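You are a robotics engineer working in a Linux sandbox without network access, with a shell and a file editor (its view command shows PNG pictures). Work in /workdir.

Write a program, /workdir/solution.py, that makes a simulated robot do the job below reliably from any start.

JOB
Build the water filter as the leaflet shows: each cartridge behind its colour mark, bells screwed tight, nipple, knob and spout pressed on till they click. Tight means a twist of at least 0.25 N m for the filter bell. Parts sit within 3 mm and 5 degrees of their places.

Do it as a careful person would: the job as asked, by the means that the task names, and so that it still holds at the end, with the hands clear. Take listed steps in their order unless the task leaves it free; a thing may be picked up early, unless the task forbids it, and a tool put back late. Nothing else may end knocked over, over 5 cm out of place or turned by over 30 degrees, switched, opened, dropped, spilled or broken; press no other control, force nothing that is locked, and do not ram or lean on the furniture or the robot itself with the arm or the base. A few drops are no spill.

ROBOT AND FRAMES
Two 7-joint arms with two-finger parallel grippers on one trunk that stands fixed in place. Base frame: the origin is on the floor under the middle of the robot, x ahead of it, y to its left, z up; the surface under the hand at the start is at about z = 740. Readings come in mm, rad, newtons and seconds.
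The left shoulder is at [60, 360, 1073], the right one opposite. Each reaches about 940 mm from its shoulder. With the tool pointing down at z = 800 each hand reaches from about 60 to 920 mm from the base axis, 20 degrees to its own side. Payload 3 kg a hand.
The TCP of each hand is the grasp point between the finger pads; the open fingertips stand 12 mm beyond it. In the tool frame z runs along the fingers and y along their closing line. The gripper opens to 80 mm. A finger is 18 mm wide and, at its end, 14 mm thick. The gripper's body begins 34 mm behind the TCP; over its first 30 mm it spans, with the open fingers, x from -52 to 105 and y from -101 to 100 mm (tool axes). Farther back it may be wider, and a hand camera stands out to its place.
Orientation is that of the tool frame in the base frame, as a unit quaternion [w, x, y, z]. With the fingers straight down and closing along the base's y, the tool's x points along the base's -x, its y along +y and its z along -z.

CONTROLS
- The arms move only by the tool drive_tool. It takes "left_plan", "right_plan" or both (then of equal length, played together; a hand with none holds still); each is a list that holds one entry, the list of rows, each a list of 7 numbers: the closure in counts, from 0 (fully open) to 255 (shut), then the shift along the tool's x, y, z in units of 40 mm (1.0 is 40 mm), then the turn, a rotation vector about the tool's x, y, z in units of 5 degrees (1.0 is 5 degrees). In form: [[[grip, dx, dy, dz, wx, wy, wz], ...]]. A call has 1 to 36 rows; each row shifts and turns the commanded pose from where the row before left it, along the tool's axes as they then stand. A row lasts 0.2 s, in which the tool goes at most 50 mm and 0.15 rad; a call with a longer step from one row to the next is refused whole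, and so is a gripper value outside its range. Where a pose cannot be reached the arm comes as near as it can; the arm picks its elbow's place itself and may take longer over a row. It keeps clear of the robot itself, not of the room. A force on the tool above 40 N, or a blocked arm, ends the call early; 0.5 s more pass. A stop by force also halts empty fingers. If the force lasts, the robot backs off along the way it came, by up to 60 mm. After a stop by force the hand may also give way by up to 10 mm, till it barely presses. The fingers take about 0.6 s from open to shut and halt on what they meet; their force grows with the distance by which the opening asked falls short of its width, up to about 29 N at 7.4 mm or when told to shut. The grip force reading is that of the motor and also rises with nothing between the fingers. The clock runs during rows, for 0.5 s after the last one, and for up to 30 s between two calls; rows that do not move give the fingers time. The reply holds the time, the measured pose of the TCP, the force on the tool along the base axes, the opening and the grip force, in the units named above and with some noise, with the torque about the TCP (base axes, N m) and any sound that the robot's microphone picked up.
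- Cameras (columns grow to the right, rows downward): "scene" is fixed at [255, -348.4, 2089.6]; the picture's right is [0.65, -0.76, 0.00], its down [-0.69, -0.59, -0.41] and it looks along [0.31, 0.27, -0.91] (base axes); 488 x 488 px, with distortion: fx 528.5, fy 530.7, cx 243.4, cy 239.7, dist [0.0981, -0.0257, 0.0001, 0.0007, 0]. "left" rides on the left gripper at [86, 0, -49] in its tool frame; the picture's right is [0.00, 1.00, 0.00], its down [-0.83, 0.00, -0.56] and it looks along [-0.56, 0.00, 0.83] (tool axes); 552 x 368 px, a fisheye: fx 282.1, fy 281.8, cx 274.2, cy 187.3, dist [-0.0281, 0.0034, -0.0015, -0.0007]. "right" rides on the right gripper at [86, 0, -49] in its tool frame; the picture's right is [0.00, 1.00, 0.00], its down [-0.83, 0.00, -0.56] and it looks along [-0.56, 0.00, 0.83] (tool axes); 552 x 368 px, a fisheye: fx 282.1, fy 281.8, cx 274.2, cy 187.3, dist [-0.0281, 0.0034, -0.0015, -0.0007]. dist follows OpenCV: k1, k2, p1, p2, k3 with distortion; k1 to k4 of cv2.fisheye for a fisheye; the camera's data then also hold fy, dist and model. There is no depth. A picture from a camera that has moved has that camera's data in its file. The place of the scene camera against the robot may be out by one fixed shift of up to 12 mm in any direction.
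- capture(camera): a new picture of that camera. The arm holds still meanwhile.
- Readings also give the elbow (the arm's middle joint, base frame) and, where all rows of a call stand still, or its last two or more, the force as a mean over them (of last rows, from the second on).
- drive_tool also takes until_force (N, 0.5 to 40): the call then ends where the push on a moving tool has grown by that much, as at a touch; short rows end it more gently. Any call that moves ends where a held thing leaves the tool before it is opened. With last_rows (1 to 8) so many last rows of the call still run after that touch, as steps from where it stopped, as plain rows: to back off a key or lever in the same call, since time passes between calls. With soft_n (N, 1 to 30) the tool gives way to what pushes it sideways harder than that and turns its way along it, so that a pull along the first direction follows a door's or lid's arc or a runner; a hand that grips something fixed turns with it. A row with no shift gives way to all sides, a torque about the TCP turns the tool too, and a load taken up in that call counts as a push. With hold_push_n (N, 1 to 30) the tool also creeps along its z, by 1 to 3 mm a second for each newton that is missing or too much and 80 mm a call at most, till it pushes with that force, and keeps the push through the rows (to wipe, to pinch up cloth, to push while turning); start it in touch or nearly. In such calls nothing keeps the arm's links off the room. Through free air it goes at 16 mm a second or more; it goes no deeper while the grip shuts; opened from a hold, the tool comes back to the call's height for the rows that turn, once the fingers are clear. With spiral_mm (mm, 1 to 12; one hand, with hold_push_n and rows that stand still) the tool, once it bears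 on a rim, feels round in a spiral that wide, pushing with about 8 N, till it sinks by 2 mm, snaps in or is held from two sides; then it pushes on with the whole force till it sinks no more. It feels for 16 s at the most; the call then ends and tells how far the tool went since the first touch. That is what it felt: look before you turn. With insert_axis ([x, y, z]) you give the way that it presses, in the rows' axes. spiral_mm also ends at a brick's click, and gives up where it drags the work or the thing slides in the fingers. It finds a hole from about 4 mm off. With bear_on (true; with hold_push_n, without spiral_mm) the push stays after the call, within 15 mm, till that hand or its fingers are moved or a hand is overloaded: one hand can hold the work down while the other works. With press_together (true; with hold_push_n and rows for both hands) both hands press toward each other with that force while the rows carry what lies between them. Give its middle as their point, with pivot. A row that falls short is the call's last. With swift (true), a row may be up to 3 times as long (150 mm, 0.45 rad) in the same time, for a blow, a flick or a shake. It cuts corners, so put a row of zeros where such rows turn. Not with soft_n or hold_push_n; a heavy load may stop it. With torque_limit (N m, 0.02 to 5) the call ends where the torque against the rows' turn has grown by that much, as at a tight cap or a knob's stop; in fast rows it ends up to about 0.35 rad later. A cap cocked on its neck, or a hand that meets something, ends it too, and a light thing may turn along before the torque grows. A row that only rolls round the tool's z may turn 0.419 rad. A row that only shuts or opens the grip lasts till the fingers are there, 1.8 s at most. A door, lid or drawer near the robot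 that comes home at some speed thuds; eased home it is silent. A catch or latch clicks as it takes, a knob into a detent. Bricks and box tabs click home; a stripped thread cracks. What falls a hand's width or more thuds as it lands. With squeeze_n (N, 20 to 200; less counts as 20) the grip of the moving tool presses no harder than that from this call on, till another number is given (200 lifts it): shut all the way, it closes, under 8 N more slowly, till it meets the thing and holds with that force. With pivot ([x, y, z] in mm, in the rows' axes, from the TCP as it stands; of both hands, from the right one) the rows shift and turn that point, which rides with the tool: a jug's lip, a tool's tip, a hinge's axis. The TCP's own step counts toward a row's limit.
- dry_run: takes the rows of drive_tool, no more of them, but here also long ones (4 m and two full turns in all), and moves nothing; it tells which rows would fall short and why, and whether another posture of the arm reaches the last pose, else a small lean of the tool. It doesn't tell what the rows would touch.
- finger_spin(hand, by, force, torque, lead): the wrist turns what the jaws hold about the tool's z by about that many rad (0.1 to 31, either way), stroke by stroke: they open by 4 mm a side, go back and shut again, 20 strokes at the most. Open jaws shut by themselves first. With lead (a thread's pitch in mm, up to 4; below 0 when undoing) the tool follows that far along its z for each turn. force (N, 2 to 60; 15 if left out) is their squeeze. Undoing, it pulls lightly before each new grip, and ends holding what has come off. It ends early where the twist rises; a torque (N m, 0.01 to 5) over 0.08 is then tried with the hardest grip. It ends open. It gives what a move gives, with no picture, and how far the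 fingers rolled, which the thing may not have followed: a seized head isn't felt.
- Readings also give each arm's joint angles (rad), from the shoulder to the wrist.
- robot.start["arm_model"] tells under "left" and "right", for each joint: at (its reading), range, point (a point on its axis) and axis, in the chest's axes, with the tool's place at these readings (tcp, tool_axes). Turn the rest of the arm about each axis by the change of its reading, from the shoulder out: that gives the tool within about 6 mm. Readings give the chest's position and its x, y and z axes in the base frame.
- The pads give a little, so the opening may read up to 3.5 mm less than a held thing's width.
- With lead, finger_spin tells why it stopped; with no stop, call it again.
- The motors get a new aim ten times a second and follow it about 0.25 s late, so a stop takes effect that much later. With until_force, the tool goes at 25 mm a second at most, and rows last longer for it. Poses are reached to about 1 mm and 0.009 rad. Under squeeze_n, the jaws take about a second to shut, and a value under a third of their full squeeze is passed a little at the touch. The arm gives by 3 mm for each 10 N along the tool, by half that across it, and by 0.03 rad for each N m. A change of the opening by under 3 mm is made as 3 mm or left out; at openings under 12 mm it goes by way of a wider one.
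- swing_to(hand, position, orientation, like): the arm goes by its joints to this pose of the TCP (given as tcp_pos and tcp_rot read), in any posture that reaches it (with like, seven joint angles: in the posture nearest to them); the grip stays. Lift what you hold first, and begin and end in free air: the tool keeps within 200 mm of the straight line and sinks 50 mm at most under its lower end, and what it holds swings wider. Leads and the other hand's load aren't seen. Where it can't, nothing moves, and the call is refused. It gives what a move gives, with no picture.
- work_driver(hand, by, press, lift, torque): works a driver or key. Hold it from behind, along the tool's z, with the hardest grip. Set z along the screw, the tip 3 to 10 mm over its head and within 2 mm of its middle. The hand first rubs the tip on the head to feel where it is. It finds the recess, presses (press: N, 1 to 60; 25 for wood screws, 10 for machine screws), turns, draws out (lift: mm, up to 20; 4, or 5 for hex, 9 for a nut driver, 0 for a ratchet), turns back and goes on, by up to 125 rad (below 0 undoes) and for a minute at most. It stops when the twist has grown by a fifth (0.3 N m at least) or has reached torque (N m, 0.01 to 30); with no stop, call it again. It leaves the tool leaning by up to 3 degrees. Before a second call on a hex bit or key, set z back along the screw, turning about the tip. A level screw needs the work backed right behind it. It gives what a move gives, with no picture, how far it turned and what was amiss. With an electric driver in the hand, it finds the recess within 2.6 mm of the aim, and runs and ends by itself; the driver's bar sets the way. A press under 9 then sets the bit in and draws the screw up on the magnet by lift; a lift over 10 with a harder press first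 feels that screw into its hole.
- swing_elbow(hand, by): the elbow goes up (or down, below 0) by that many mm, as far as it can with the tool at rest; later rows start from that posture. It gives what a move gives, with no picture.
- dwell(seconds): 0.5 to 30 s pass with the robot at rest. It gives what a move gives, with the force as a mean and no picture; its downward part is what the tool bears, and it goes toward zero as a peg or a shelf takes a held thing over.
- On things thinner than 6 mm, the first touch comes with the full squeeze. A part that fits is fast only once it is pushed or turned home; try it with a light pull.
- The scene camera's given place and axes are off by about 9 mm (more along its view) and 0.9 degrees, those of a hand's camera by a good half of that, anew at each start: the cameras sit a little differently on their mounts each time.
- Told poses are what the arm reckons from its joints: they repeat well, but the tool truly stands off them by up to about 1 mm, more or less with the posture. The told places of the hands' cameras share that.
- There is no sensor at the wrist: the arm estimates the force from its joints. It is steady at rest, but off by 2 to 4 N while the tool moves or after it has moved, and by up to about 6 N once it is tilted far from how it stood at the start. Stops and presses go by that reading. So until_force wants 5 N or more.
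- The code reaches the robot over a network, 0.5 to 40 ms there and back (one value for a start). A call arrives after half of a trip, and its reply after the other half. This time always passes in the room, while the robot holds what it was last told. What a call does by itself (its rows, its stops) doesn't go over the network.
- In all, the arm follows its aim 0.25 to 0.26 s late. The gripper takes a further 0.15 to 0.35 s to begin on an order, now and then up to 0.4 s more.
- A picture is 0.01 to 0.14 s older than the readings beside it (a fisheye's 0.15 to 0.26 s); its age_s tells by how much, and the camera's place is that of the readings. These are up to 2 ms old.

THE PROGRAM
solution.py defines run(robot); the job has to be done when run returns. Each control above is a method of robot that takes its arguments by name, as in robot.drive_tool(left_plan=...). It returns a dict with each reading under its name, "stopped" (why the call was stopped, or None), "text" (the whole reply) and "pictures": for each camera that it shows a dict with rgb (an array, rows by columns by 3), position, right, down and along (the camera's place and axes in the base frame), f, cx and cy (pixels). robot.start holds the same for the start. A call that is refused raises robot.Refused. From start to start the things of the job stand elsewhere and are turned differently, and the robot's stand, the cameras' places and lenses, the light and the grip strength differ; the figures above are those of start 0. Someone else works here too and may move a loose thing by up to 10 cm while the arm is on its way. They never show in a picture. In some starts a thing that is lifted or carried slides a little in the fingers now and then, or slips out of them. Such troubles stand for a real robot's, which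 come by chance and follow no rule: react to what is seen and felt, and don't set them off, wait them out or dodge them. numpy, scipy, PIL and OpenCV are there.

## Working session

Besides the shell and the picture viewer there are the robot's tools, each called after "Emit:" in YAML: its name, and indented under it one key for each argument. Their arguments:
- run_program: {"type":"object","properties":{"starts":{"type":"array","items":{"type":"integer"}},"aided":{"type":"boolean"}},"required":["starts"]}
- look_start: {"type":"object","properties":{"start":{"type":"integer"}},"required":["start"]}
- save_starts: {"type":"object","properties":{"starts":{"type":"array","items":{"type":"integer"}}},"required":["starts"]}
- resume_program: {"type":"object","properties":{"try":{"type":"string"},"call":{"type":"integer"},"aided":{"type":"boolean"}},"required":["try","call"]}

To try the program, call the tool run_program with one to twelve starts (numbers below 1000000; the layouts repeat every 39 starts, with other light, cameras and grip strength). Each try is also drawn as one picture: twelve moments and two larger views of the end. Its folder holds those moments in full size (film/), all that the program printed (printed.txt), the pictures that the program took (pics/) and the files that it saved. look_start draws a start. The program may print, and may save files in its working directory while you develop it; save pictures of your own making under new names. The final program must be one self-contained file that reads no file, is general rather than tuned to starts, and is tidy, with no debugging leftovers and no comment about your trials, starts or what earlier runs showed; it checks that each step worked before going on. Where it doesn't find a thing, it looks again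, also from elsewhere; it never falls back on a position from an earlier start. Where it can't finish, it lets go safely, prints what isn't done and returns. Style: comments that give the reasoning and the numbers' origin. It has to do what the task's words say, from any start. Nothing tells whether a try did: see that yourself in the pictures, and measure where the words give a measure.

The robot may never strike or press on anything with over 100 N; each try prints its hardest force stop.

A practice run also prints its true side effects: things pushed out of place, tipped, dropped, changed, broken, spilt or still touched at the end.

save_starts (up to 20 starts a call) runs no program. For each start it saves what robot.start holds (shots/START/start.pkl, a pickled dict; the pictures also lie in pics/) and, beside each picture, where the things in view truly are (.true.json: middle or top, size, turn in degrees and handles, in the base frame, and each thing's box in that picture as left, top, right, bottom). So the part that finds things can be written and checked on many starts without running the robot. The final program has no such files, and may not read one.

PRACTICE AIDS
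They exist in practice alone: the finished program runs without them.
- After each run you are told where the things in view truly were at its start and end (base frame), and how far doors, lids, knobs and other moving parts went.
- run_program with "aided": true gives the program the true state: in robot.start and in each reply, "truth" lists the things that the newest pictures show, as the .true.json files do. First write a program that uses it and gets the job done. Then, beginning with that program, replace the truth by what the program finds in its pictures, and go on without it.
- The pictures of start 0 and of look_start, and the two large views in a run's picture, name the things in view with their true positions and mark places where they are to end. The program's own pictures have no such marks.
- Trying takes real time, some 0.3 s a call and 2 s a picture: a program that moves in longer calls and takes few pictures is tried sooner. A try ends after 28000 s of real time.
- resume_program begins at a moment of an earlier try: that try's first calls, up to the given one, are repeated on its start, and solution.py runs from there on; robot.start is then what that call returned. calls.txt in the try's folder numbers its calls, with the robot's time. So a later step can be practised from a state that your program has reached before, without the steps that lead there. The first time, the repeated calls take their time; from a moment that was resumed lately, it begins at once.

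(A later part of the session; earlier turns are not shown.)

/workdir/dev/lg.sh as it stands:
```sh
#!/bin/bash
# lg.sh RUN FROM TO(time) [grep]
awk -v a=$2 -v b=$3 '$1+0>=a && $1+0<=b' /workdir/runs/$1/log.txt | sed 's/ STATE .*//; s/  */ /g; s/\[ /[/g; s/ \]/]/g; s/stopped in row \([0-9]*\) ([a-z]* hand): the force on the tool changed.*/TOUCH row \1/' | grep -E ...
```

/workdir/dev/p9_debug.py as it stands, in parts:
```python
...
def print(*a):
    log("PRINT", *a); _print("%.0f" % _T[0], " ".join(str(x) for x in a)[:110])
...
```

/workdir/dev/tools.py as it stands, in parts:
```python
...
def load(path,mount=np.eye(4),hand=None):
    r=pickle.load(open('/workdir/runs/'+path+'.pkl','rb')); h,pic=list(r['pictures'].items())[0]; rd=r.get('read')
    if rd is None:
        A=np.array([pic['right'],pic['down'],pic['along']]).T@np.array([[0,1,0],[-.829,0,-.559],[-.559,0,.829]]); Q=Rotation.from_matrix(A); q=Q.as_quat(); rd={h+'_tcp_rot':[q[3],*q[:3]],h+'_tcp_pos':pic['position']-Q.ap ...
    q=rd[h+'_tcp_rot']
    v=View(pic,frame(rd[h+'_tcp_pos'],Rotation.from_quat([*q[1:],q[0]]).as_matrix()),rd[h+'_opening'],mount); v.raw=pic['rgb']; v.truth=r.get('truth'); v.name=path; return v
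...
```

Emit:
run_program:
  starts: [1,13,2,22]
  aided: true

```text
start 1: the program ran to its end; ended at 360 s after 213 calls; force stops 0; side effects: none; picture: runs/018_start1/film.png
truly, at the start (base frame, mm): filter base middle [648.0, -26.0, 769.0], turned -96.0 degrees; seal ring middle [593.0, 399.0, 754.0], turned -98.0 degrees; sediment cartridge middle [767.0, 286.0, 792.0], turned -98.0 degrees; seal ring middle [581.0, 312.0, 754.0], turned -98.0 degrees; carbon cartridge middle [755.0, 199.0, 792.0], turned -98.0 degrees; seal ring middle [569.0, 224.0, 754.0], turned -98.0 degrees; ceramic cartridge middle [779.0, 373.0, 792.0], turned -98.0 degrees; filter bell middle [771.0, -263.0, 804.0], turned -95.0 degrees; filter bell middle [763.0, -351.0, 804.0], turned -95.0 degrees; filter bell middle [756.0, -439.0, 804.0], turned -95.0 degrees; hose nipple middle [668.0, 229.0, 770.0], turned -98.0 degrees; swan spout middle [604.0, -389.0, 817.0], turned -5.0 degrees; tap knob middle [595.0, -266.0, 755.0], turned -95.0 degrees; aluminium tray middle [678.0, 298.0, 749.0], turned -98.0 degrees; baking tray middle [678.0, -344.0, 749.0], turned -95.0 degrees
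truly, at the end (base frame, mm): filter base middle [649.0, -24.0, 769.0], turned -96.0 degrees; seal ring middle [664.0, -111.0, 776.0], turned -139.0 degrees; sediment cartridge middle [681.0, 59.0, 822.0], turned -128.0 degrees; seal ring middle [673.0, -26.0, 776.0], turned -136.0 degrees; carbon cartridge middle [673.0, -26.0, 822.0], turned -97.0 degrees; seal ring middle [682.0, 59.0, 776.0], turned -102.0 degrees; ceramic cartridge middle [665.0, -112.0, 822.0], turned -156.0 degrees; filter bell middle [771.0, -263.0, 804.0], turned -95.0 degrees; filter bell middle [682.0, 60.0, 838.0], turned -90.0 degrees; filter bell middle [756.0, -439.0, 804.0], turned -95.0 degrees; hose nipple middle [668.0, 229.0, 770.0], turned -98.0 degrees; swan spout middle [604.0, -389.0, 817.0], turned -5.0 degrees; tap knob middle [595.0, -266.0, 755.0], turned -95.0 degrees; filter leaflet middle [958.0, -26.0, 873.0], turned -90.0 degrees; aluminium tray middle [678.0, 298.0, 749.0], turned -98.0 degrees; baking tray middle [678.0, -344.0, 749.0], turned -95.0 degrees
240 setting on bell 1: the right hand was stopped in row 5 (right hand): the held thing left the tool; the command
344 screwing bell 1 tight: the left hand fell short of its goal
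346 screwing bell 1 tight: the left hand fell short of its goal
347 setting on bell 2: the left hand fell short of its goal
348 setting on bell 2: the left hand fell short of its goal
349 screwing bell 2 tight: the left hand fell short of its goal
350 screwing bell 2 tight: the left hand fell short of its goal
350 setting on bell 3: the left hand fell short of its goal
351 setting on bell 3: the left hand fell short of its goal
352 screwing bell 3 tight: the left hand fell short of its goal
352 screwing bell 3 tight: the left hand fell short of its goal
354 nipple: the left hand fell short of its goal
356 nipple: the left hand fell short of its goal
357 knob: the left hand fell short of its goal
357 knob: the left hand fell short of its goal
358 spout: the left hand fell short of its goal
359 spout: the left hand fell short of its goal
359 The filter is built.
Traceback (most recent call last):
  File "solution.py", line 996, in run
    try: _run(spy)
         ~~~~^^^^^
  File "solution.py", line 925, in run
    hand.park()
    ~~~~~~~~~^^
  File "solution.py", line 556, in park
    self.travel(goal, 980)
    ~~~~~~~~~~~^^^^^^^^^^^
  File "solution.py", line 527, in travel
    self.move(*legs, goal)
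    ~~~~~~~~~^^^^^^^^^^^^^
  File "solution.py", line 522, in move
    raise Trouble(f"the {self.side} hand fell short of its goal")
<run_path>.Trouble: the left hand fell short of its goal

end 360 s, 213 calls

start 13: the program ran to its end; ended at 389 s after 226 calls; force stops 0; side effects: none; picture: runs/018_start13/film.png
truly, at the start (base frame, mm): filter base middle [761.0, 17.0, 769.0], turned -89.0 degrees; seal ring middle [673.0, 449.0, 754.0], turned -93.0 degrees; sediment cartridge middle [856.0, 350.0, 792.0], turned -93.0 degrees; seal ring middle [668.0, 361.0, 754.0], turned -93.0 degrees; carbon cartridge middle [851.0, 262.0, 792.0], turned -93.0 degrees; seal ring middle [663.0, 273.0, 754.0], turned -93.0 degrees; ceramic cartridge middle [861.0, 438.0, 792.0], turned -93.0 degrees; filter bell middle [843.0, -207.0, 804.0], turned -84.0 degrees; filter bell middle [852.0, -295.0, 804.0], turned -84.0 degrees; filter bell middle [861.0, -382.0, 804.0], turned -84.0 degrees; hose nipple middle [762.0, 286.0, 770.0], turned -93.0 degrees; swan spout middle [703.0, -362.0, 817.0], turned 6.0 degrees; tap knob middle [671.0, -243.0, 755.0], turned -84.0 degrees; aluminium tray middle [766.0, 356.0, 749.0], turned -93.0 degrees; baking tray middle [768.0, -304.0, 749.0], turned -84.0 degrees
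truly, at the end (base frame, mm): filter base middle [762.0, 18.0, 769.0], turned -90.0 degrees; seal ring middle [785.0, -69.0, 776.0], turned -123.0 degrees; sediment cartridge middle [786.0, 103.0, 822.0], turned -119.0 degrees; seal ring middle [785.0, 18.0, 776.0], turned -127.0 degrees; carbon cartridge middle [786.0, 17.0, 822.0], turned -93.0 degrees; seal ring middle [786.0, 104.0, 776.0], turned -97.0 degrees; ceramic cartridge middle [785.0, -68.0, 822.0], turned -106.0 degrees; filter bell middle [843.0, -207.0, 804.0], turned -84.0 degrees; filter bell middle [852.0, -295.0, 804.0], turned -84.0 degrees; filter bell middle [786.0, 18.0, 838.0], turned -29.0 degrees; hose nipple middle [762.0, 286.0, 770.0], turned -93.0 degrees; swan spout middle [703.0, -362.0, 817.0], turned 6.0 degrees; tap knob middle [671.0, -243.0, 755.0], turned -84.0 degrees; filter leaflet middle [1056.0, 16.0, 873.0], turned -90.0 degrees; aluminium tray middle [766.0, 356.0, 749.0], turned -93.0 degrees; baking tray middle [768.0, -304.0, 749.0], turned -84.0 degrees
251 setting on bell 1: the base is not where it was
254 setting on bell 1: the base is not where it was
277 screwing bell 1 tight: the bell is not tight yet
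293 screwing bell 1 tight: the bell is not tight yet
376 screwing bell 2 tight: the left hand fell short of its goal
379 screwing bell 2 tight: the left hand fell short of its goal
380 setting on bell 3: the left hand fell short of its goal
381 setting on bell 3: the left hand fell short of its goal
382 screwing bell 3 tight: the left hand fell short of its goal
382 screwing bell 3 tight: the left hand fell short of its goal
384 nipple: the left hand fell short of its goal
386 nipple: the left hand fell short of its goal
386 knob: the left hand fell short of its goal
387 knob: the left hand fell short of its goal
388 spout: the left hand fell short of its goal
389 spout: the left hand fell short of its goal
389 The filter is built.
Traceback (most recent call last):
  File "solution.py", line 996, in run
    try: _run(spy)
         ~~~~^^^^^
  File "solution.py", line 925, in run
    hand.park()
    ~~~~~~~~~^^
  File "solution.py", line 556, in park
    self.travel(goal, 980)
    ~~~~~~~~~~~^^^^^^^^^^^
  File "solution.py", line 527, in travel
    self.move(*legs, goal)
    ~~~~~~~~~^^^^^^^^^^^^^
  File "solution.py", line 522, in move
    raise Trouble(f"the {self.side} hand fell short of its goal")
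<run_path>.Trouble: the left hand fell short of its goal

end 389 s, 226 calls

start 2: the program ran to its end; ended at 360 s after 220 calls; force stops 0; side effects: none; picture: runs/018_start2/film.png
truly, at the start (base frame, mm): filter base middle [671.0, 21.0, 769.0], turned -89.0 degrees; seal ring middle [607.0, 451.0, 754.0], turned -100.0 degrees; sediment cartridge middle [777.0, 333.0, 792.0], turned -100.0 degrees; seal ring middle [592.0, 364.0, 754.0], turned -100.0 degrees; carbon cartridge middle [762.0, 246.0, 792.0], turned -100.0 degrees; seal ring middle [577.0, 277.0, 754.0], turned -100.0 degrees; ceramic cartridge middle [792.0, 419.0, 792.0], turned -100.0 degrees; filter bell middle [752.0, -200.0, 804.0], turned -92.0 degrees; filter bell middle [748.0, -288.0, 804.0], turned -92.0 degrees; filter bell middle [745.0, -375.0, 804.0], turned -92.0 degrees; hose nipple middle [677.0, 279.0, 770.0], turned -100.0 degrees; swan spout middle [591.0, -333.0, 817.0], turned -2.0 degrees; tap knob middle [576.0, -211.0, 755.0], turned -92.0 degrees; baking tray middle [663.0, -284.0, 749.0], turned -92.0 degrees; aluminium tray middle [688.0, 348.0, 749.0], turned -100.0 degrees
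truly, at the end (base frame, mm): filter base middle [671.0, 23.0, 769.0], turned -89.0 degrees; seal ring middle [697.0, -63.0, 776.0], turned -112.0 degrees; sediment cartridge middle [693.0, 109.0, 822.0], turned -124.0 degrees; seal ring middle [694.0, 23.0, 776.0], turned -116.0 degrees; carbon cartridge middle [695.0, 23.0, 822.0], turned -94.0 degrees; seal ring middle [693.0, 109.0, 776.0], turned -107.0 degrees; ceramic cartridge middle [696.0, -63.0, 822.0], turned -148.0 degrees; filter bell middle [753.0, -198.0, 804.0], turned -89.0 degrees; filter bell middle [693.0, 109.0, 838.0], turned -93.0 degrees; filter bell middle [745.0, -375.0, 804.0], turned -92.0 degrees; hose nipple middle [677.0, 279.0, 770.0], turned -100.0 degrees; swan spout middle [591.0, -333.0, 817.0], turned -2.0 degrees; tap knob middle [576.0, -211.0, 755.0], turned -92.0 degrees; filter leaflet middle [956.0, 16.0, 873.0], turned -90.0 degrees; aluminium tray middle [688.0, 348.0, 749.0], turned -100.0 degrees; baking tray middle [663.0, -284.0, 749.0], turned -92.0 degrees
126 seal ring 1: the left hand fell short of its goal
246 setting on bell 1: the right hand was stopped in row 4 (right hand): the held thing left the tool; the command
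284 screwing bell 1 tight: the left hand fell short of its goal
345 screwing bell 1 tight: the left hand fell short of its goal
346 setting on bell 2: the left hand fell short of its goal
347 setting on bell 2: the left hand fell short of its goal
348 screwing bell 2 tight: the left hand fell short of its goal
350 screwing bell 2 tight: the left hand fell short of its goal
350 setting on bell 3: the left hand fell short of its goal
351 setting on bell 3: the left hand fell short of its goal
352 screwing bell 3 tight: the left hand fell short of its goal
353 screwing bell 3 tight: the left hand fell short of its goal
354 nipple: the left hand fell short of its goal
356 nipple: the left hand fell short of its goal
357 knob: the left hand fell short of its goal
357 knob: the left hand fell short of its goal
358 spout: the left hand fell short of its goal
359 spout: the left hand fell short of its goal
359 The filter is built.
Traceback (most recent call last):
  File "solution.py", line 996, in run
    try: _run(spy)
         ~~~~^^^^^
  File "solution.py", line 925, in run
    hand.park()
    ~~~~~~~~~^^
  File "solution.py", line 556, in park
    self.travel(goal, 980)
    ~~~~~~~~~~~^^^^^^^^^^^
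  File "solution.py", line 527, in travel
    self.move(*legs, goal)
    ~~~~~~~~~^^^^^^^^^^^^^
  File "solution.py", line 522, in move
    raise Trouble(f"the {self.side} hand fell short of its goal")
<run_path>.Trouble: the left hand fell short of its goal

end 360 s, 220 calls

start 22: the program ran to its end; ended at 65 s after 42 calls; force stops 0; side effects: filter seal is still touched; picture: runs/018_start22/film.png
truly, at the start (base frame, mm): filter base middle [691.0, -131.0, 769.0], turned -92.0 degrees; seal ring middle [654.0, 298.0, 754.0], turned -102.0 degrees; sediment cartridge middle [819.0, 172.0, 792.0], turned -102.0 degrees; seal ring middle [635.0, 212.0, 754.0], turned -102.0 degrees; carbon cartridge middle [800.0, 86.0, 792.0], turned -102.0 degrees; seal ring middle [617.0, 126.0, 754.0], turned -102.0 degrees; ceramic cartridge middle [837.0, 258.0, 792.0], turned -102.0 degrees; filter bell middle [825.0, -337.0, 804.0], turned -90.0 degrees; filter bell middle [825.0, -425.0, 804.0], turned -90.0 degrees; filter bell middle [825.0, -513.0, 804.0], turned -90.0 degrees; hose nipple middle [716.0, 123.0, 770.0], turned -102.0 degrees; swan spout middle [670.0, -477.0, 817.0], turned 0.0 degrees; tap knob middle [650.0, -355.0, 755.0], turned -90.0 degrees; aluminium tray middle [731.0, 191.0, 749.0], turned -102.0 degrees; baking tray middle [740.0, -425.0, 749.0], turned -90.0 degrees
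truly, at the end (base frame, mm): filter base middle [691.0, -131.0, 769.0], turned -92.0 degrees; seal ring middle [713.0, -217.0, 957.0], turned -116.0 degrees; sediment cartridge middle [819.0, 172.0, 792.0], turned -102.0 degrees; seal ring middle [635.0, 212.0, 754.0], turned -102.0 degrees; carbon cartridge middle [800.0, 86.0, 792.0], turned -102.0 degrees; seal ring middle [617.0, 126.0, 754.0], turned -102.0 degrees; ceramic cartridge middle [837.0, 258.0, 792.0], turned -102.0 degrees; filter bell middle [825.0, -337.0, 804.0], turned -90.0 degrees; filter bell middle [825.0, -425.0, 804.0], turned -90.0 degrees; filter bell middle [825.0, -513.0, 804.0], turned -90.0 degrees; hose nipple middle [716.0, 123.0, 770.0], turned -102.0 degrees; swan spout middle [670.0, -477.0, 817.0], turned 0.0 degrees; tap knob middle [650.0, -355.0, 755.0], turned -90.0 degrees; baking tray middle [740.0, -425.0, 749.0], turned -90.0 degrees; filter leaflet middle [1006.0, -134.0, 873.0], turned -90.0 degrees
59 seal ring 3: the base is not where it was
63 seal ring 3: the base is not where it was
tion):
           ~~~~~~~~~~~^^^^^^^^^^^^^^
  File "solution.py", line 983, in attempt
    return _attempt(self, name, action) or GO_ON
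           ~~~~~~~~^^^^^^^^^^^^^^^^^^^^
  File "solution.py", line 907, in attempt
    action()
    ~~~~~~^^
  File "solution.py", line 597, in <lambda>
    yield f"seating seal ring {i + 1}", left, lambda i=i: self.seat_ring(NECKS[i])
                                                          ~~~~~~~~~~~~~~^^^^^^^^^^
  File "solution.py", line 828, in seat_ring
    if self.excess > 2.5:
       ^^^^^^^^^^^
AttributeError: 'Job' object has no attribute 'excess'

end 65 s, 42 calls
```

```bash
cd /workdir; dev/lg.sh 018_start1 232 346 | cut -c1-215 | head -60; echo; dev/lg.sh 018_start2 120 128;  dev/lg.sh 018_start2 240 250; dev/lg.sh 018_start2 280 286; dev/lg.sh 018_start22 55 64
```

```text
 232.9 #159 r [763.1 -350.4 920.1] hd26 tl0 e [0.4 0.84 1.1] [-0.17 -0.27 -0.07] F [-2.5, -1.28, -2.07] o 72.1 g 0.1 
 236.6 #160 r [761.9 -350.7 855.8] hd26 tl0 e [-0.41 1.38 1.8] [-0.17 -0.27 0.04] F [-1.21, 1.32, -0.48] o 72.1 g 0.0 
 236.6 fit bell v161 sc 0.75 [762.57 -351.2 744.13] lean [-0. -0.] yaw 25.7 vs exp [-0.1 0.1 0.13] [-0. -0. -0.] | err [-0.43 -0.2 0.13] tilt 0 yaw -95.0
 238.3 #162 r [761.8 -350.7 855.9] hd26 tl0 e [-0.51 1.38 1.9] [-0.06 -0.25 0.04] F [-1.29, 1.04, -0.59] o 57.1 g 34.6 
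 239.8 #163 r [761.8 -350.7 881.2] hd26 tl0 e [-0.51 1.38 2.2] [-0.06 -0.25 0.04] F [0.53, -0.24, -3.81] o 47.1 g 0.0 ['stopped in row 5 (right hand): the held thing left the tool; the commanded pose is now the meas
 239.8 PRINT setting on bell 1: the right hand was stopped in row 5 (right hand): the held thing left the tool; the commanded pose is now the measured one
 241.2 #164 r [761.5 -350.4 911.2] hd26 tl0 e [-0.3 0.3 0.] [0. 0. 0.] F [-1.4, 0.2, -3.1] o 0.0 g 20.6 
 242.5 #165 r [761.5 -350.4 911.2] hd26 tl0 e [-0.3 0.3 0.] [0. 0. 0.] F [-1.47, 0.18, -3.14] o 72.1 g 0.0 
 245.2 #166 r [515.4 -345.2 1059.6] hd0 tl0 e [-0.41 0.01 -0.4] [0. -0.11 0.11] F [-1.22, 1.6, -2.22] o 72.1 g 0.1 
 252.4 #168 r [761.7 -353.1 934.2] hd26 tl0 e [0.12 -0.02 0.2] [0.11 0.03 -0.02] F [0.0, 3.07, -2.25] o 72.1 g 0.0 
 252.4 fit bell v169 sc 0.83 [763.87 -352.49 743.9] lean [-0. -0.] yaw 25.6 vs exp [0.1 0.62 -0.1] [0. -0. -0.] | err [-0.13 -0.49 -0.1] tilt 0 yaw -90.0
 253.6 #170 r [763.5 -352.2 919.3] hd26 tl0 e [-0.37 0.29 0.4] [0.11 0.03 -0.02] F [-1.68, 0.95, -2.15] o 72.1 g 0.0 
 257.3 #171 r [763.9 -352.6 854.8] hd26 tl0 e [-0.33 0.18 0.9] [0.11 0.03 -0.02] F [-0.73, -0.09, -0.55] o 72.1 g 0.0 
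 257.3 fit bell v172 sc 0.77 [763.74 -352.27 743.93] lean [-0. -0.] yaw 25.6 vs exp [-0.02 0.25 0.02] [0. -0. -0.] | err [-0.26 -0.27 -0.07] tilt 0 yaw -90.0
 259.0 #173 r [763.9 -352.5 854.7] hd26 tl0 e [-0.33 0.28 0.8] [-0. 0. -0.02] F [-0.87, -0.11, -0.52] o 57.1 g 35.0 
 260.6 #174 r [763.7 -352.8 879.3] hd26 tl0 e [-0.53 -0.02 0.4] [0.11 0.03 -0.02] F [-0.91, 1.25, -3.21] o 57.1 g 35.4 
 264.5 #175 r [680.1 60.5 1035.3] hd34 tl0 e [-0.58 1.08 0.3] [0.14 -0.08 0.03] F [-0.25, 2.7, -3.6] o 57.1 g 34.9 
 264.5 fit bell v176 sc 0.77 [680.73 61.55 925.72] lean [-0.57 -0.7] yaw 34.1 vs exp [0.84 0.37 0.42] [0.18 -0.72 -0.] | err [-0.86 -0.18 0.71] tilt 0 yaw -81.0
 264.5 fit base v176 sc 0.85 [649.72 -25.97 739.97] lean [-0. 0.] yaw -94.8 vs exp [0.51 -2.39 -0.03] [0. -0. -0.49] | err [0.72 -0.97 -0.03] tilt 0 yaw -95.0
 266.6 #177 r [680.8 58.3 909.7] hd35 tl1 e [-0.48 0.29 0.12] [-0.16 -0.11 0.13] F [-1.04, 1.73, -2.4] o 57.1 g 35.0 
 266.6 fit bell v178 sc 0.78 [679.04 56.49 799.55] lean [0.72 0.7] yaw 34.7 vs exp [-1.95 -0.14 -0.56] [0.03 1. 0.] | err [-1.21 -0.78 0.55] tilt 1 yaw -81.0
 266.6 fit base v178 sc 0.85 [649.44 -25.78 740.02] lean [-0. 0.] yaw -95.0 vs exp [-0.16 -0.3 0.02] [0. -0. -0.19] | err [0.44 -0.78 0.02] tilt 0 yaw -95.0
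 267.9 #179 r [681.3 58.9 904.9] hd34 tl1 e [-0.39 0.92 0.73] [-0.07 -0.16 -0.18] F [-1.58, 1.19, -1.57] o 57.1 g 34.9 
 269.5 #180 r [681.2 58.4 895.6] hd34 tl1 e [-0.49 0.42 6.15] [-0.07 -0.16 -0.18] F [-1.8, 2.3, -1.8] o 57.1 g 34.5 ["TOUCH row 5
 270.6 #181 r [681.2 58.4 895.6] hd34 tl1 e [-0.49 0.42 0.] [-0.07 -0.16 -0.18] F [-1.77, 1.4, -1.68] o 72.2 g 0.1 
 271.9 #182 r [681.8 58.6 921.] hd34 tl1 e [0.11 0.62 0.4] [-0.07 -0.16 -0.18] F [-2.34, 1.23, -1.87] o 72.2 g 0.1 
 273.3 #183 r [681.3 58.7 970.5] hd34 tl1 e [-0.39 0.72 -0.1] [-0.07 -0.16 -0.18] F [0.0, 1.09, -2.99] o 72.2 g 0.1 
 273.3 fit base v184 sc 0.86 [649.83 -24.29 739.98] lean [-0. 0.] yaw -94.9 vs exp [-0.17 0.38 -0.02] [0. -0. 0.09] | err [0.83 -0.29 -0.02] tilt 0 yaw -95.0
 273.3 fit bell v184 sc 0.86 [680.33 58.23 784.16] lean [0.59 0.45] yaw 175.1 vs exp [0.66 1.18 -0.84] [0.5 -0.55 0.] | err [-0.06 -0.3 -0.85] tilt 0 yaw -82.0
 273.3 STEP screwing bell 1 tight call 184
 276.9 #185 r [479.5 -380. 1060.2] hd-0 tl0 e [-0.5 0. 0.2] [-0.11 -0.11 -0.23] F [-1.93, 1.49, -4.03] o 72.2 g 0.0 
 278.0 #186 l [480.8 380.1 1059.7] hd0 tl1 e [0.8 0.1 -0.3] [-0.34 0.46 0.23] F [2.29, 1.4, 0.42] o 72.4 g 0.0 
 280.7 #187 l [682.3 59.6 950.4] hd-26 tl0 e [1.22 0.25 -0.6] [-0.15 0.39 0.18] F [1.58, 0.49, -0.03] o 72.4 g 0.1 
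 280.7 fit base v188 sc 0.85 [649.49 -23.12 740.12] lean [-0. 0.] yaw -95.2 vs exp [0.18 -0.33 0.12] [-0. -0. -0.28] | err [0.49 0.88 0.12] tilt 0 yaw -95.0
 281.9 #189 l [681.9 60.4 931.] hd-26 tl0 e [0.76 0.04 0.] [-0.15 0.39 -0.02] F [1.47, 0.13, -0.42] o 72.4 g 0.0 
 284.3 #190 l [681.8 60.2 895.7] hd-26 tl0 e [0.66 -0.16 -0.3] [-0.15 0.39 -0.02] F [1.53, 0.31, 1.16] o 72.4 g 0.1 
 338.3 #191 l [681.6 59.4 889.7] hd-160 tl1 e [0.46 -0.96 -6.3] [-0.74 0.02 -133.86] F [1.5, 1.14, -0.4] o 72.6 g 0.0 ['fingers rolled: 12.235', 'strokes: 6', 'stopped: the twist at the wrist rose to the torque aske
 342.7 #192 l [681.8 59.3 939.4] hd91 tl0 e [0.2 -0.1 -0.3] [0.02 0.26 45.81] F [1.6, 1.5, -0.2] o 72.6 g 0.1 
 343.5 #193 l [681.7 59.2 939.4] hd91 tl0 e [0.56 -1.16 -6.6] [0.16 0.1 116.92] F [1.7, 1.6, -0.3] o 72.6 g 0.1 
 343.5 PRINT screwing bell 1 tight: the left hand fell short of its goal
 344.8 #194 l [681.5 59.9 969.5] hd91 tl0 e [-0.2 0.7 0.1] [-0. 0.16 0.08] F [0.8, -0.3, -0.5] o 72.6 g 0.0 
 345.5 #195 l [681.5 59.9 969.6] hd91 tl0 e [-0.2 0.7 0.2] [0. -0. 0.08] F [0.66, -0.32, -0.34] o 72.6 g 0.0 

 122.7 #83 l [698.3 129.8 936.1] hd-22 tl12 e [-2.42 -2.84 -1.01] [0.03 0.31 -0.01] F [1.35, 0.08, -0.59] o 5.5 g 18.1 
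 122.7 fit ring v84 sc 0.87 [690.56 104.71 925.64] lean [1.21 1.49] yaw -21.8 vs exp [1.58 0.54 1.62] [-1.74 0.27 0.] | err [-0.4 -1.24 -0.36] tilt 1 yaw -106.0
 122.7 fit base v84 sc 0.82 [670.47 21.27 740.23] lean [0. -0.] yaw -88.5 vs exp [-0.24 -0.41 0.23] [-0. 0. -0.01] | err [-0.53 0.27 0.23] tilt 0 yaw -89.0
 124.8 #85 l [697.4 130.2 810.8] hd-22 tl12 e [-2.4 -2.46 -0.47] [-0.04 0.22 0.05] F [0.14, -0.29, -1.23] o 5.5 g 18.6 
 124.8 fit ring v86 sc 0.62 [689.51 105.64 799.65] lean [0.54 0.04] yaw -21.7 vs exp [-0.43 0.12 0.07] [-0.12 0.3 -0.] | err [-0.48 -1.36 0.65] tilt 1 yaw -106.0
 124.8 fit base v86 sc 0.66 [670.48 21.11 740.35] lean [0. -0.] yaw -88.6 vs exp [-0.75 0.03 0.35] [-0. 0. -0.] | err [-0.52 0.11 0.35] tilt 0 yaw -89.0
 126.2 #87 l [699.9 131.5 804.8] hd-22 tl13 e [-2.62 -3.2 -0.44] [-0.25 0.12 0.16] F [0.37, 1.12, -1.57] o 5.5 g 18.2 
 126.2 PRINT seal ring 1: the left hand fell short of its goal
 127.5 #88 l [699.5 131.9 834.7] hd-22 tl13 e [-0.4 0.4 -0.1] [0. 0. 0.] F [0.8, 0.8, -0.1] o 5.5 g 18.2 
 241.4 #166 r [751.3 -200.3 855.4] hd28 tl3 e [0.9 -0.53 1.09] [-0.05 0.03 0.12] F [-2.31, 1.42, 2.24] o 71.9 g 0.1 
 241.4 fit bell v167 sc 0.79 [750.66 -199.71 743.83] lean [-0. -0.] yaw 28.1 vs exp [0.03 0.22 -0.03] [-0. -0. -0.] | err [-1.34 0.29 -0.17] tilt 0 yaw -92.0
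 243.1 #168 r [751.2 -200.3 855.4] hd28 tl3 e [0.8 -0.53 1.09] [-0.05 0.03 0.12] F [-2.28, 1.11, 2.22] o 57.2 g 32.6 
 244.6 #169 r [750.8 -200.5 879.9] hd28 tl3 e [0.4 -0.73 0.59] [0.06 0.06 0.12] F [-1.41, 1.38, -0.9] o 57.2 g 33.1 
 246.1 #170 r [751.2 -199.8 1020.8] hd28 tl3 e [59.53 -307.73 -14.65] [-0.17 -0.37 -8.16] F [-0.1, 0.1, 0.1] o 0.0 g 0.1 ['stopped in row 4 (right hand): the held thing left the tool; the commanded pose is now the measured one']
 246.1 PRINT setting on bell 1: the right hand was stopped in row 4 (right hand): the held thing left the tool; the commanded pose is now the measured one
 247.5 #171 r [751.1 -199.9 1020.5] hd28 tl3 e [-0.1 -0.1 -0.3] [-0.03 0.11 0.] F [0.06, -0.24, -0.06] o 72.2 g 0.0 
 249.4 #172 r [577.1 -297.5 1060.3] hd0 tl0 e [-0.5 0.32 0.3] [0.11 -0.11 0.] F [0.3, 1.42, 0.63] o 72.2 g 0.0 
 281.0 #192 l [477.4 379.9 1058.7] hd-0 tl1 e [-2.6 -0.1 -1.3] [0.23 -0.46 -0.23] F [-0.29, 0.32, -1.28] o 72.4 g 0.0 
 283.8 #193 l [688.6 107. 950.] hd-22 tl0 e [-3.79 -0.89 -1.] [0.03 -0.47 -0.64] F [1.07, 0.33, -0.52] o 72.4 g 0.1 
 283.8 PRINT screwing bell 1 tight: the left hand fell short of its goal
 284.5 #194 l [688.7 106.9 950.1] hd-22 tl1 e [0.1 -0.1 0.1] [-0.02 -0.11 -0.] F [1.43, 0.2, -0.41] o 72.4 g 0.1 
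 285.6 #195 l [692.6 107.7 951.5] hd-22 tl0 e [0.21 -0.19 0.5] [0.32 -0.18 -0.05] F [-0.8, 0.87, 0.71] o 72.4 g 0.0 
 285.6 fit base v196 sc 0.86 [670.39 21.64 739.78] lean [-0. -0.] yaw -88.5 vs exp [-0.54 0.33 -0.22] [0. 0. 0.48] | err [-0.61 -0.36 -0.22] tilt 0 yaw -89.0
 58.8 #37 l [704.6 -242.7 938.8] hd-16 tl29 e [0.27 -0.18 0.44] [0.08 -0.15 -0.01] F [0.43, 2.25, 0.71] o 4.3 g 19.6 
 58.8 fit ring v38 sc 0.58 [713.51 -217.56 926.86] lean [3.9 -2.76] yaw -16.4 vs exp [-0.02 -0.09 1.35] [1.41 4.65 -0.] | err [0.65 0.35 -0.15] tilt 3 yaw -116.0
 58.8 fit base v38 sc 0.38 [687.46 -218.95 740.04] lean [-0. 0.] yaw -88.5 vs exp [-1.16 -1.23 0.04] [0. 0. -0.68] | err [-3.54 -87.95 0.04] tilt 0 yaw -92.0
 58.8 PRINT seal ring 3: the base is not where it was
 61.5 #39 l [704.7 -242.8 968.4] hd-16 tl29 e [0.37 -0.28 0.04] [0.08 -0.15 -0.01] F [-1.0, 2.2, 1.5] o 4.3 g 19.7 
 62.7 #40 l [704.1 -241.7 937.4] hd-16 tl34 e [0.6 0.17 -0.1] [-0.21 0.12 0.05] F [-0.24, 1.87, 0.17] o 4.3 g 19.9 
 62.7 fit ring v41 sc 0.65 [713.66 -216.98 925.67] lean [-2.76 0.72] yaw -16.4 vs exp [-0.18 0.15 0.88] [0.32 -2.91 -0.] | err [-0.43 0.04 0.66] tilt 3 yaw -116.0
 62.7 fit base v41 sc 0.19 [690.97 -226.37 739.98] lean [-0. 0.] yaw -83.4 vs exp [0.11 0.05 -0.02] [-0. 0. 0.38] | err [-0.03 -95.37 -0.02] tilt 0 yaw -92.0
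 62.7 PRINT seal ring 3: the base is not where it was
```

```bash
cd /workdir; W=150 dev/lg.sh 018_start2 55 124 "#|STEP" | sed 's/F \[.*\] o/o/' ; grep -h -m1 "force on the tool changed" runs/018_start2/log.txt | cut -c130-; python3 - <<'E'
import pickle
r=pickle.load(open('shots/0/start.pkl','rb')); m=r['arm_model']
for h in('left','right'):
    print(h,{k:(v if k!='joints' else [(j['at'],j['range']) for j in v]) for k,v in m[h].items()} if isinstance(m[h],dict) else m[h])
E
```

```text
 58.7 #37 l [679.7 -86.6 937.5] hd-34 tl12 e [-1.06 -0.9 0.39] [0.1 0.22 0.01] o 3.3 g 19.1 
 60.9 #39 l [676.9 -86.8 816.3] hd-33 tl22 e [-1.35 -0.58 0.86] [-0.08 0.2 0.11] o 3.3 g 19.2 
 62.3 #41 l [679.1 -87.5 809.5] hd-33 tl22 e [-1.85 -0.43 0.45] [-0.04 0.01 0.01] o 3.3 g 19.0 
 63.7 #42 l [679.3 -87.3 807.5] hd-33 tl22 e [-1.65 -0.23 0.88] [-0.04 0.01 0.01] o 3.3 g 19.4 
 64.6 #43 l [679.1 -87.6 807.5] hd-33 tl22 e [-1.85 -0.53 0.88] [-0.04 0.01 0.01] o 13.2 g 0.0 
 65.9 #44 l [679.3 -87.6 832.6] hd-33 tl22 e [-1.65 -0.53 0.98] [-0.04 0.01 0.01] o 13.4 g 0.1 
 67.5 #45 l [679.5 -87.2 940.7] hd-33 tl22 e [-1.45 -0.13 0.7] [-0.04 0.01 0.01] o 13.4 g 0.0 
 67.5 STEP seating seal ring 3 call 46
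 67.5 STEP seal ring 2 call 46
 68.5 #47 l [679.5 -87.3 940.5] hd-33 tl22 e [-1.45 -0.23 0.5] [-0.04 0.01 0.01] o 20.5 g 0.1 
 71.7 #48 l [560.2 341.6 1060.5] hd-0 tl0 e [-1.66 -0.11 0.5] [0. 0.11 -0.23] o 20.5 g 0.1 
 74.5 #50 l [583.3 338.1 844.6] hd-9 tl12 e [-0.94 -0.43 0.49] [-0.16 -0.08 0.01] o 20.5 g 0.1 
 75.7 #52 l [585.6 338.4 830.2] hd-9 tl12 e [-0.82 -0.37 1.01] [-0.16 -0.08 0.01] o 20.5 g 0.0 
 79.4 #53 l [586.7 337.5 764.7] hd-9 tl12 e [-0.54 -1.65 0.51] [-0.16 -0.08 0.01] o 20.5 g 0.1 
 80.8 #55 l [586.6 337.5 764.3] hd-9 tl12 e [-0.64 -1.65 0.11] [-0.17 -0.2 0.01] o 5.1 g 32.7 
 82.3 #56 l [586.2 338.1 789.] hd-9 tl12 e [-1.04 -1.05 -0.19] [-0.17 -0.2 0.01] o 5.3 g 20.4 
 85.9 #57 l [675.3 -2.1 937.3] hd-33 tl12 e [-1.33 -1.38 0.19] [-0.1 0.05 -0.22] o 5.3 g 20.4 
 88.1 #59 l [676.4 -1.3 811.8] hd-33 tl12 e [-2.02 -1.27 0.36] [-0.01 -0.11 0.02] o 5.3 g 20.5 
 89.6 #61 l [679.9 -0.4 805.9] hd-33 tl12 e [-1.53 -1.66 0.86] [-0. -0.12 -0.17] o 5.3 g 20.1 
 90.9 #62 l [680. -0.4 802.9] hd-33 tl12 e [-1.43 -1.66 0.74] [-0. -0.12 -0.17] o 5.3 g 20.5 
 92.5 #63 l [679.4 -1.5 803.1] hd-33 tl12 e [-2.03 -2.76 0.94] [-0. -0.12 -0.17] o 12.8 g 0.0 
 93.9 #64 l [679.8 -0.8 827.5] hd-33 tl12 e [-1.63 -2.06 0.34] [-0. -0.12 -0.17] o 13.2 g 0.1 
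 95.4 #65 l [679.3 -0.3 940.9] hd-33 tl12 e [-2.13 -1.56 0.9] [-0. -0.12 -0.17] o 13.2 g 0.0 
 95.4 STEP seating seal ring 2 call 66
 96.9 #67 l [679.4 -0.3 940.8] hd-33 tl12 e [-2.03 -1.56 0.8] [-0. -0.12 -0.17] o 51.3 g 0.1 
 98.8 #68 l [691.4 20.5 812.4] hd-28 tl0 e [-1.75 -1.27 0.4] [-0.17 -0.19 -0.02] o 51.3 g 0.0 
 101.6 #69 l [692.6 20. 798.1] hd-28 tl0 e [-2.31 -3.03 10.1] [-0.31 0.19 -0.13] o 51.3 g 0.0 ["TOUCH row 11
 102.9 #70 l [692. 20.5 823.] hd-28 tl0 e [-2.91 -2.53 -0.1] [-0.33 0.08 -0.13] o 51.3 g 0.1 
 104.5 #71 l [692.1 20.9 940.4] hd-28 tl0 e [-2.81 -2.13 0.4] [-0.33 0.08 -0.13] o 51.3 g 0.0 
 104.5 STEP seal ring 1 call 72
 106.1 #73 l [692.2 20.8 940.7] hd-28 tl0 e [-2.71 -2.23 0.7] [-0.33 0.08 -0.13] o 20.2 g 0.0 
 108.8 #74 l [559.8 340.4 1059.6] hd-0 tl0 e [-2.06 -1.31 -0.4] [-0.11 0.11 -0.11] o 20.2 g 0.0 
 111.6 #76 l [579.2 300.3 843.8] hd-13 tl12 e [-1.88 -2.33 -0.31] [-0.16 0. -0.19] o 20.2 g 0.1 
 112.8 #78 l [580.8 299.9 829.3] hd-13 tl12 e [-2.01 -2.62 0.17] [-0.16 0. -0.19] o 20.2 g 0.0 
 116.5 #79 l [582.5 302. 763.7] hd-13 tl12 e [-2.33 -3.13 -0.43] [-0.16 0. -0.19] o 20.2 g 0.1 
 118.2 #81 l [583.1 302.9 763.6] hd-13 tl12 e [-1.73 -2.23 -0.53] [-0.16 0. -0.19] o 5.5 g 17.6 
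 119.7 #82 l [582.7 302.8 788.3] hd-13 tl12 e [-2.13 -2.33 -0.83] [-0.16 0. -0.19] o 5.5 g 17.9 
 122.7 #83 l [698.3 129.8 936.1] hd-22 tl12 e [-2.42 -2.84 -1.01] [0.03 0.31 -0.01] o 5.5 g 18.1 
n row 11 (left hand): the force on the tool changed by as much as was asked; the commanded pose now lies on the row's line, as far along as the tool got"]
left {'at': [0.09582, -0.14032, 0.08622, 2.30069, 0.01466, 0.98088, 0.17349], 'range': [[-2.86234, 2.86234], [-1.72788, 1.72788], [-2.86234, 2.86234], [0.10472, 3.03687], [-2.86234, 2.86234], [-0.57596, 3.12414], [-3.64774, 2.07694]], 'point': [[60.0, 360.0, 0.0], [60.0, 360.0, 0.0], [16.0, 364.2, 312.9], [96.3, 349.4, 324.4], [455.7, 285.3, 179.3], [455.7, 285.3, 179.3], [542.3, 270.1, 72.3]], 'axis': [[0.0, 0.0, -1.0], [0.0956, 0.9954, 0.0], [0.1392, -0.0134, -0.9902], [0.1802, 0.9836, 0.0121], [-0.8185, 0.1432, 0.5564], [0.1723, 0.9851, -0.0001], [0.0, 0.0001, 1.0]], 'slides': [False, False, False, False, False, False, False], 'tcp': [542.3, 270.1, -27.7], 'tool_axes': [[-1.0, -0.0004, 0.0], [-0.0004, 1.0, -0.0001], [0.0, -0.0001, -1.0]]}
right {'at': [0.17523, -0.1138, 0.09774, 2.21116, 0.01187, 1.04371, 0.26704], 'range': [[-2.86234, 2.86234], [-1.72788, 1.72788], [-2.86234, 2.86234], [0.10472, 3.03687], [-2.86234, 2.86234], [-0.57596, 3.12414], [-3.64774, 2.07694]], 'point': [[60.0, -360.0, 0.0], [60.0, -360.0, 0.0], [24.7, -366.3, 314.0], [103.6, -344.1, 323.3], [463.6, -245.0, 201.4], [463.6, -245.0, 201.4], [548.5, -221.9, 94.4]], 'axis': [[0.0, 0.0, 1.0], [-0.1744, 0.9847, 0.0], [-0.1118, -0.0198, 0.9935], [-0.2689, 0.9631, -0.0111], [0.8339, 0.2271, -0.5031], [-0.2632, 0.9647, -0.0009], [0.0002, -0.0009, -1.0]], 'slides': [False, False, False, False, False, False, False], 'tcp': [548.5, -222.0, -5.6], 'tool_axes': [[-1.0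, 0.0007, -0.0002], [0.0007, 1.0, -0.0009], [0.0002, -0.0009, -1.0]]}
```

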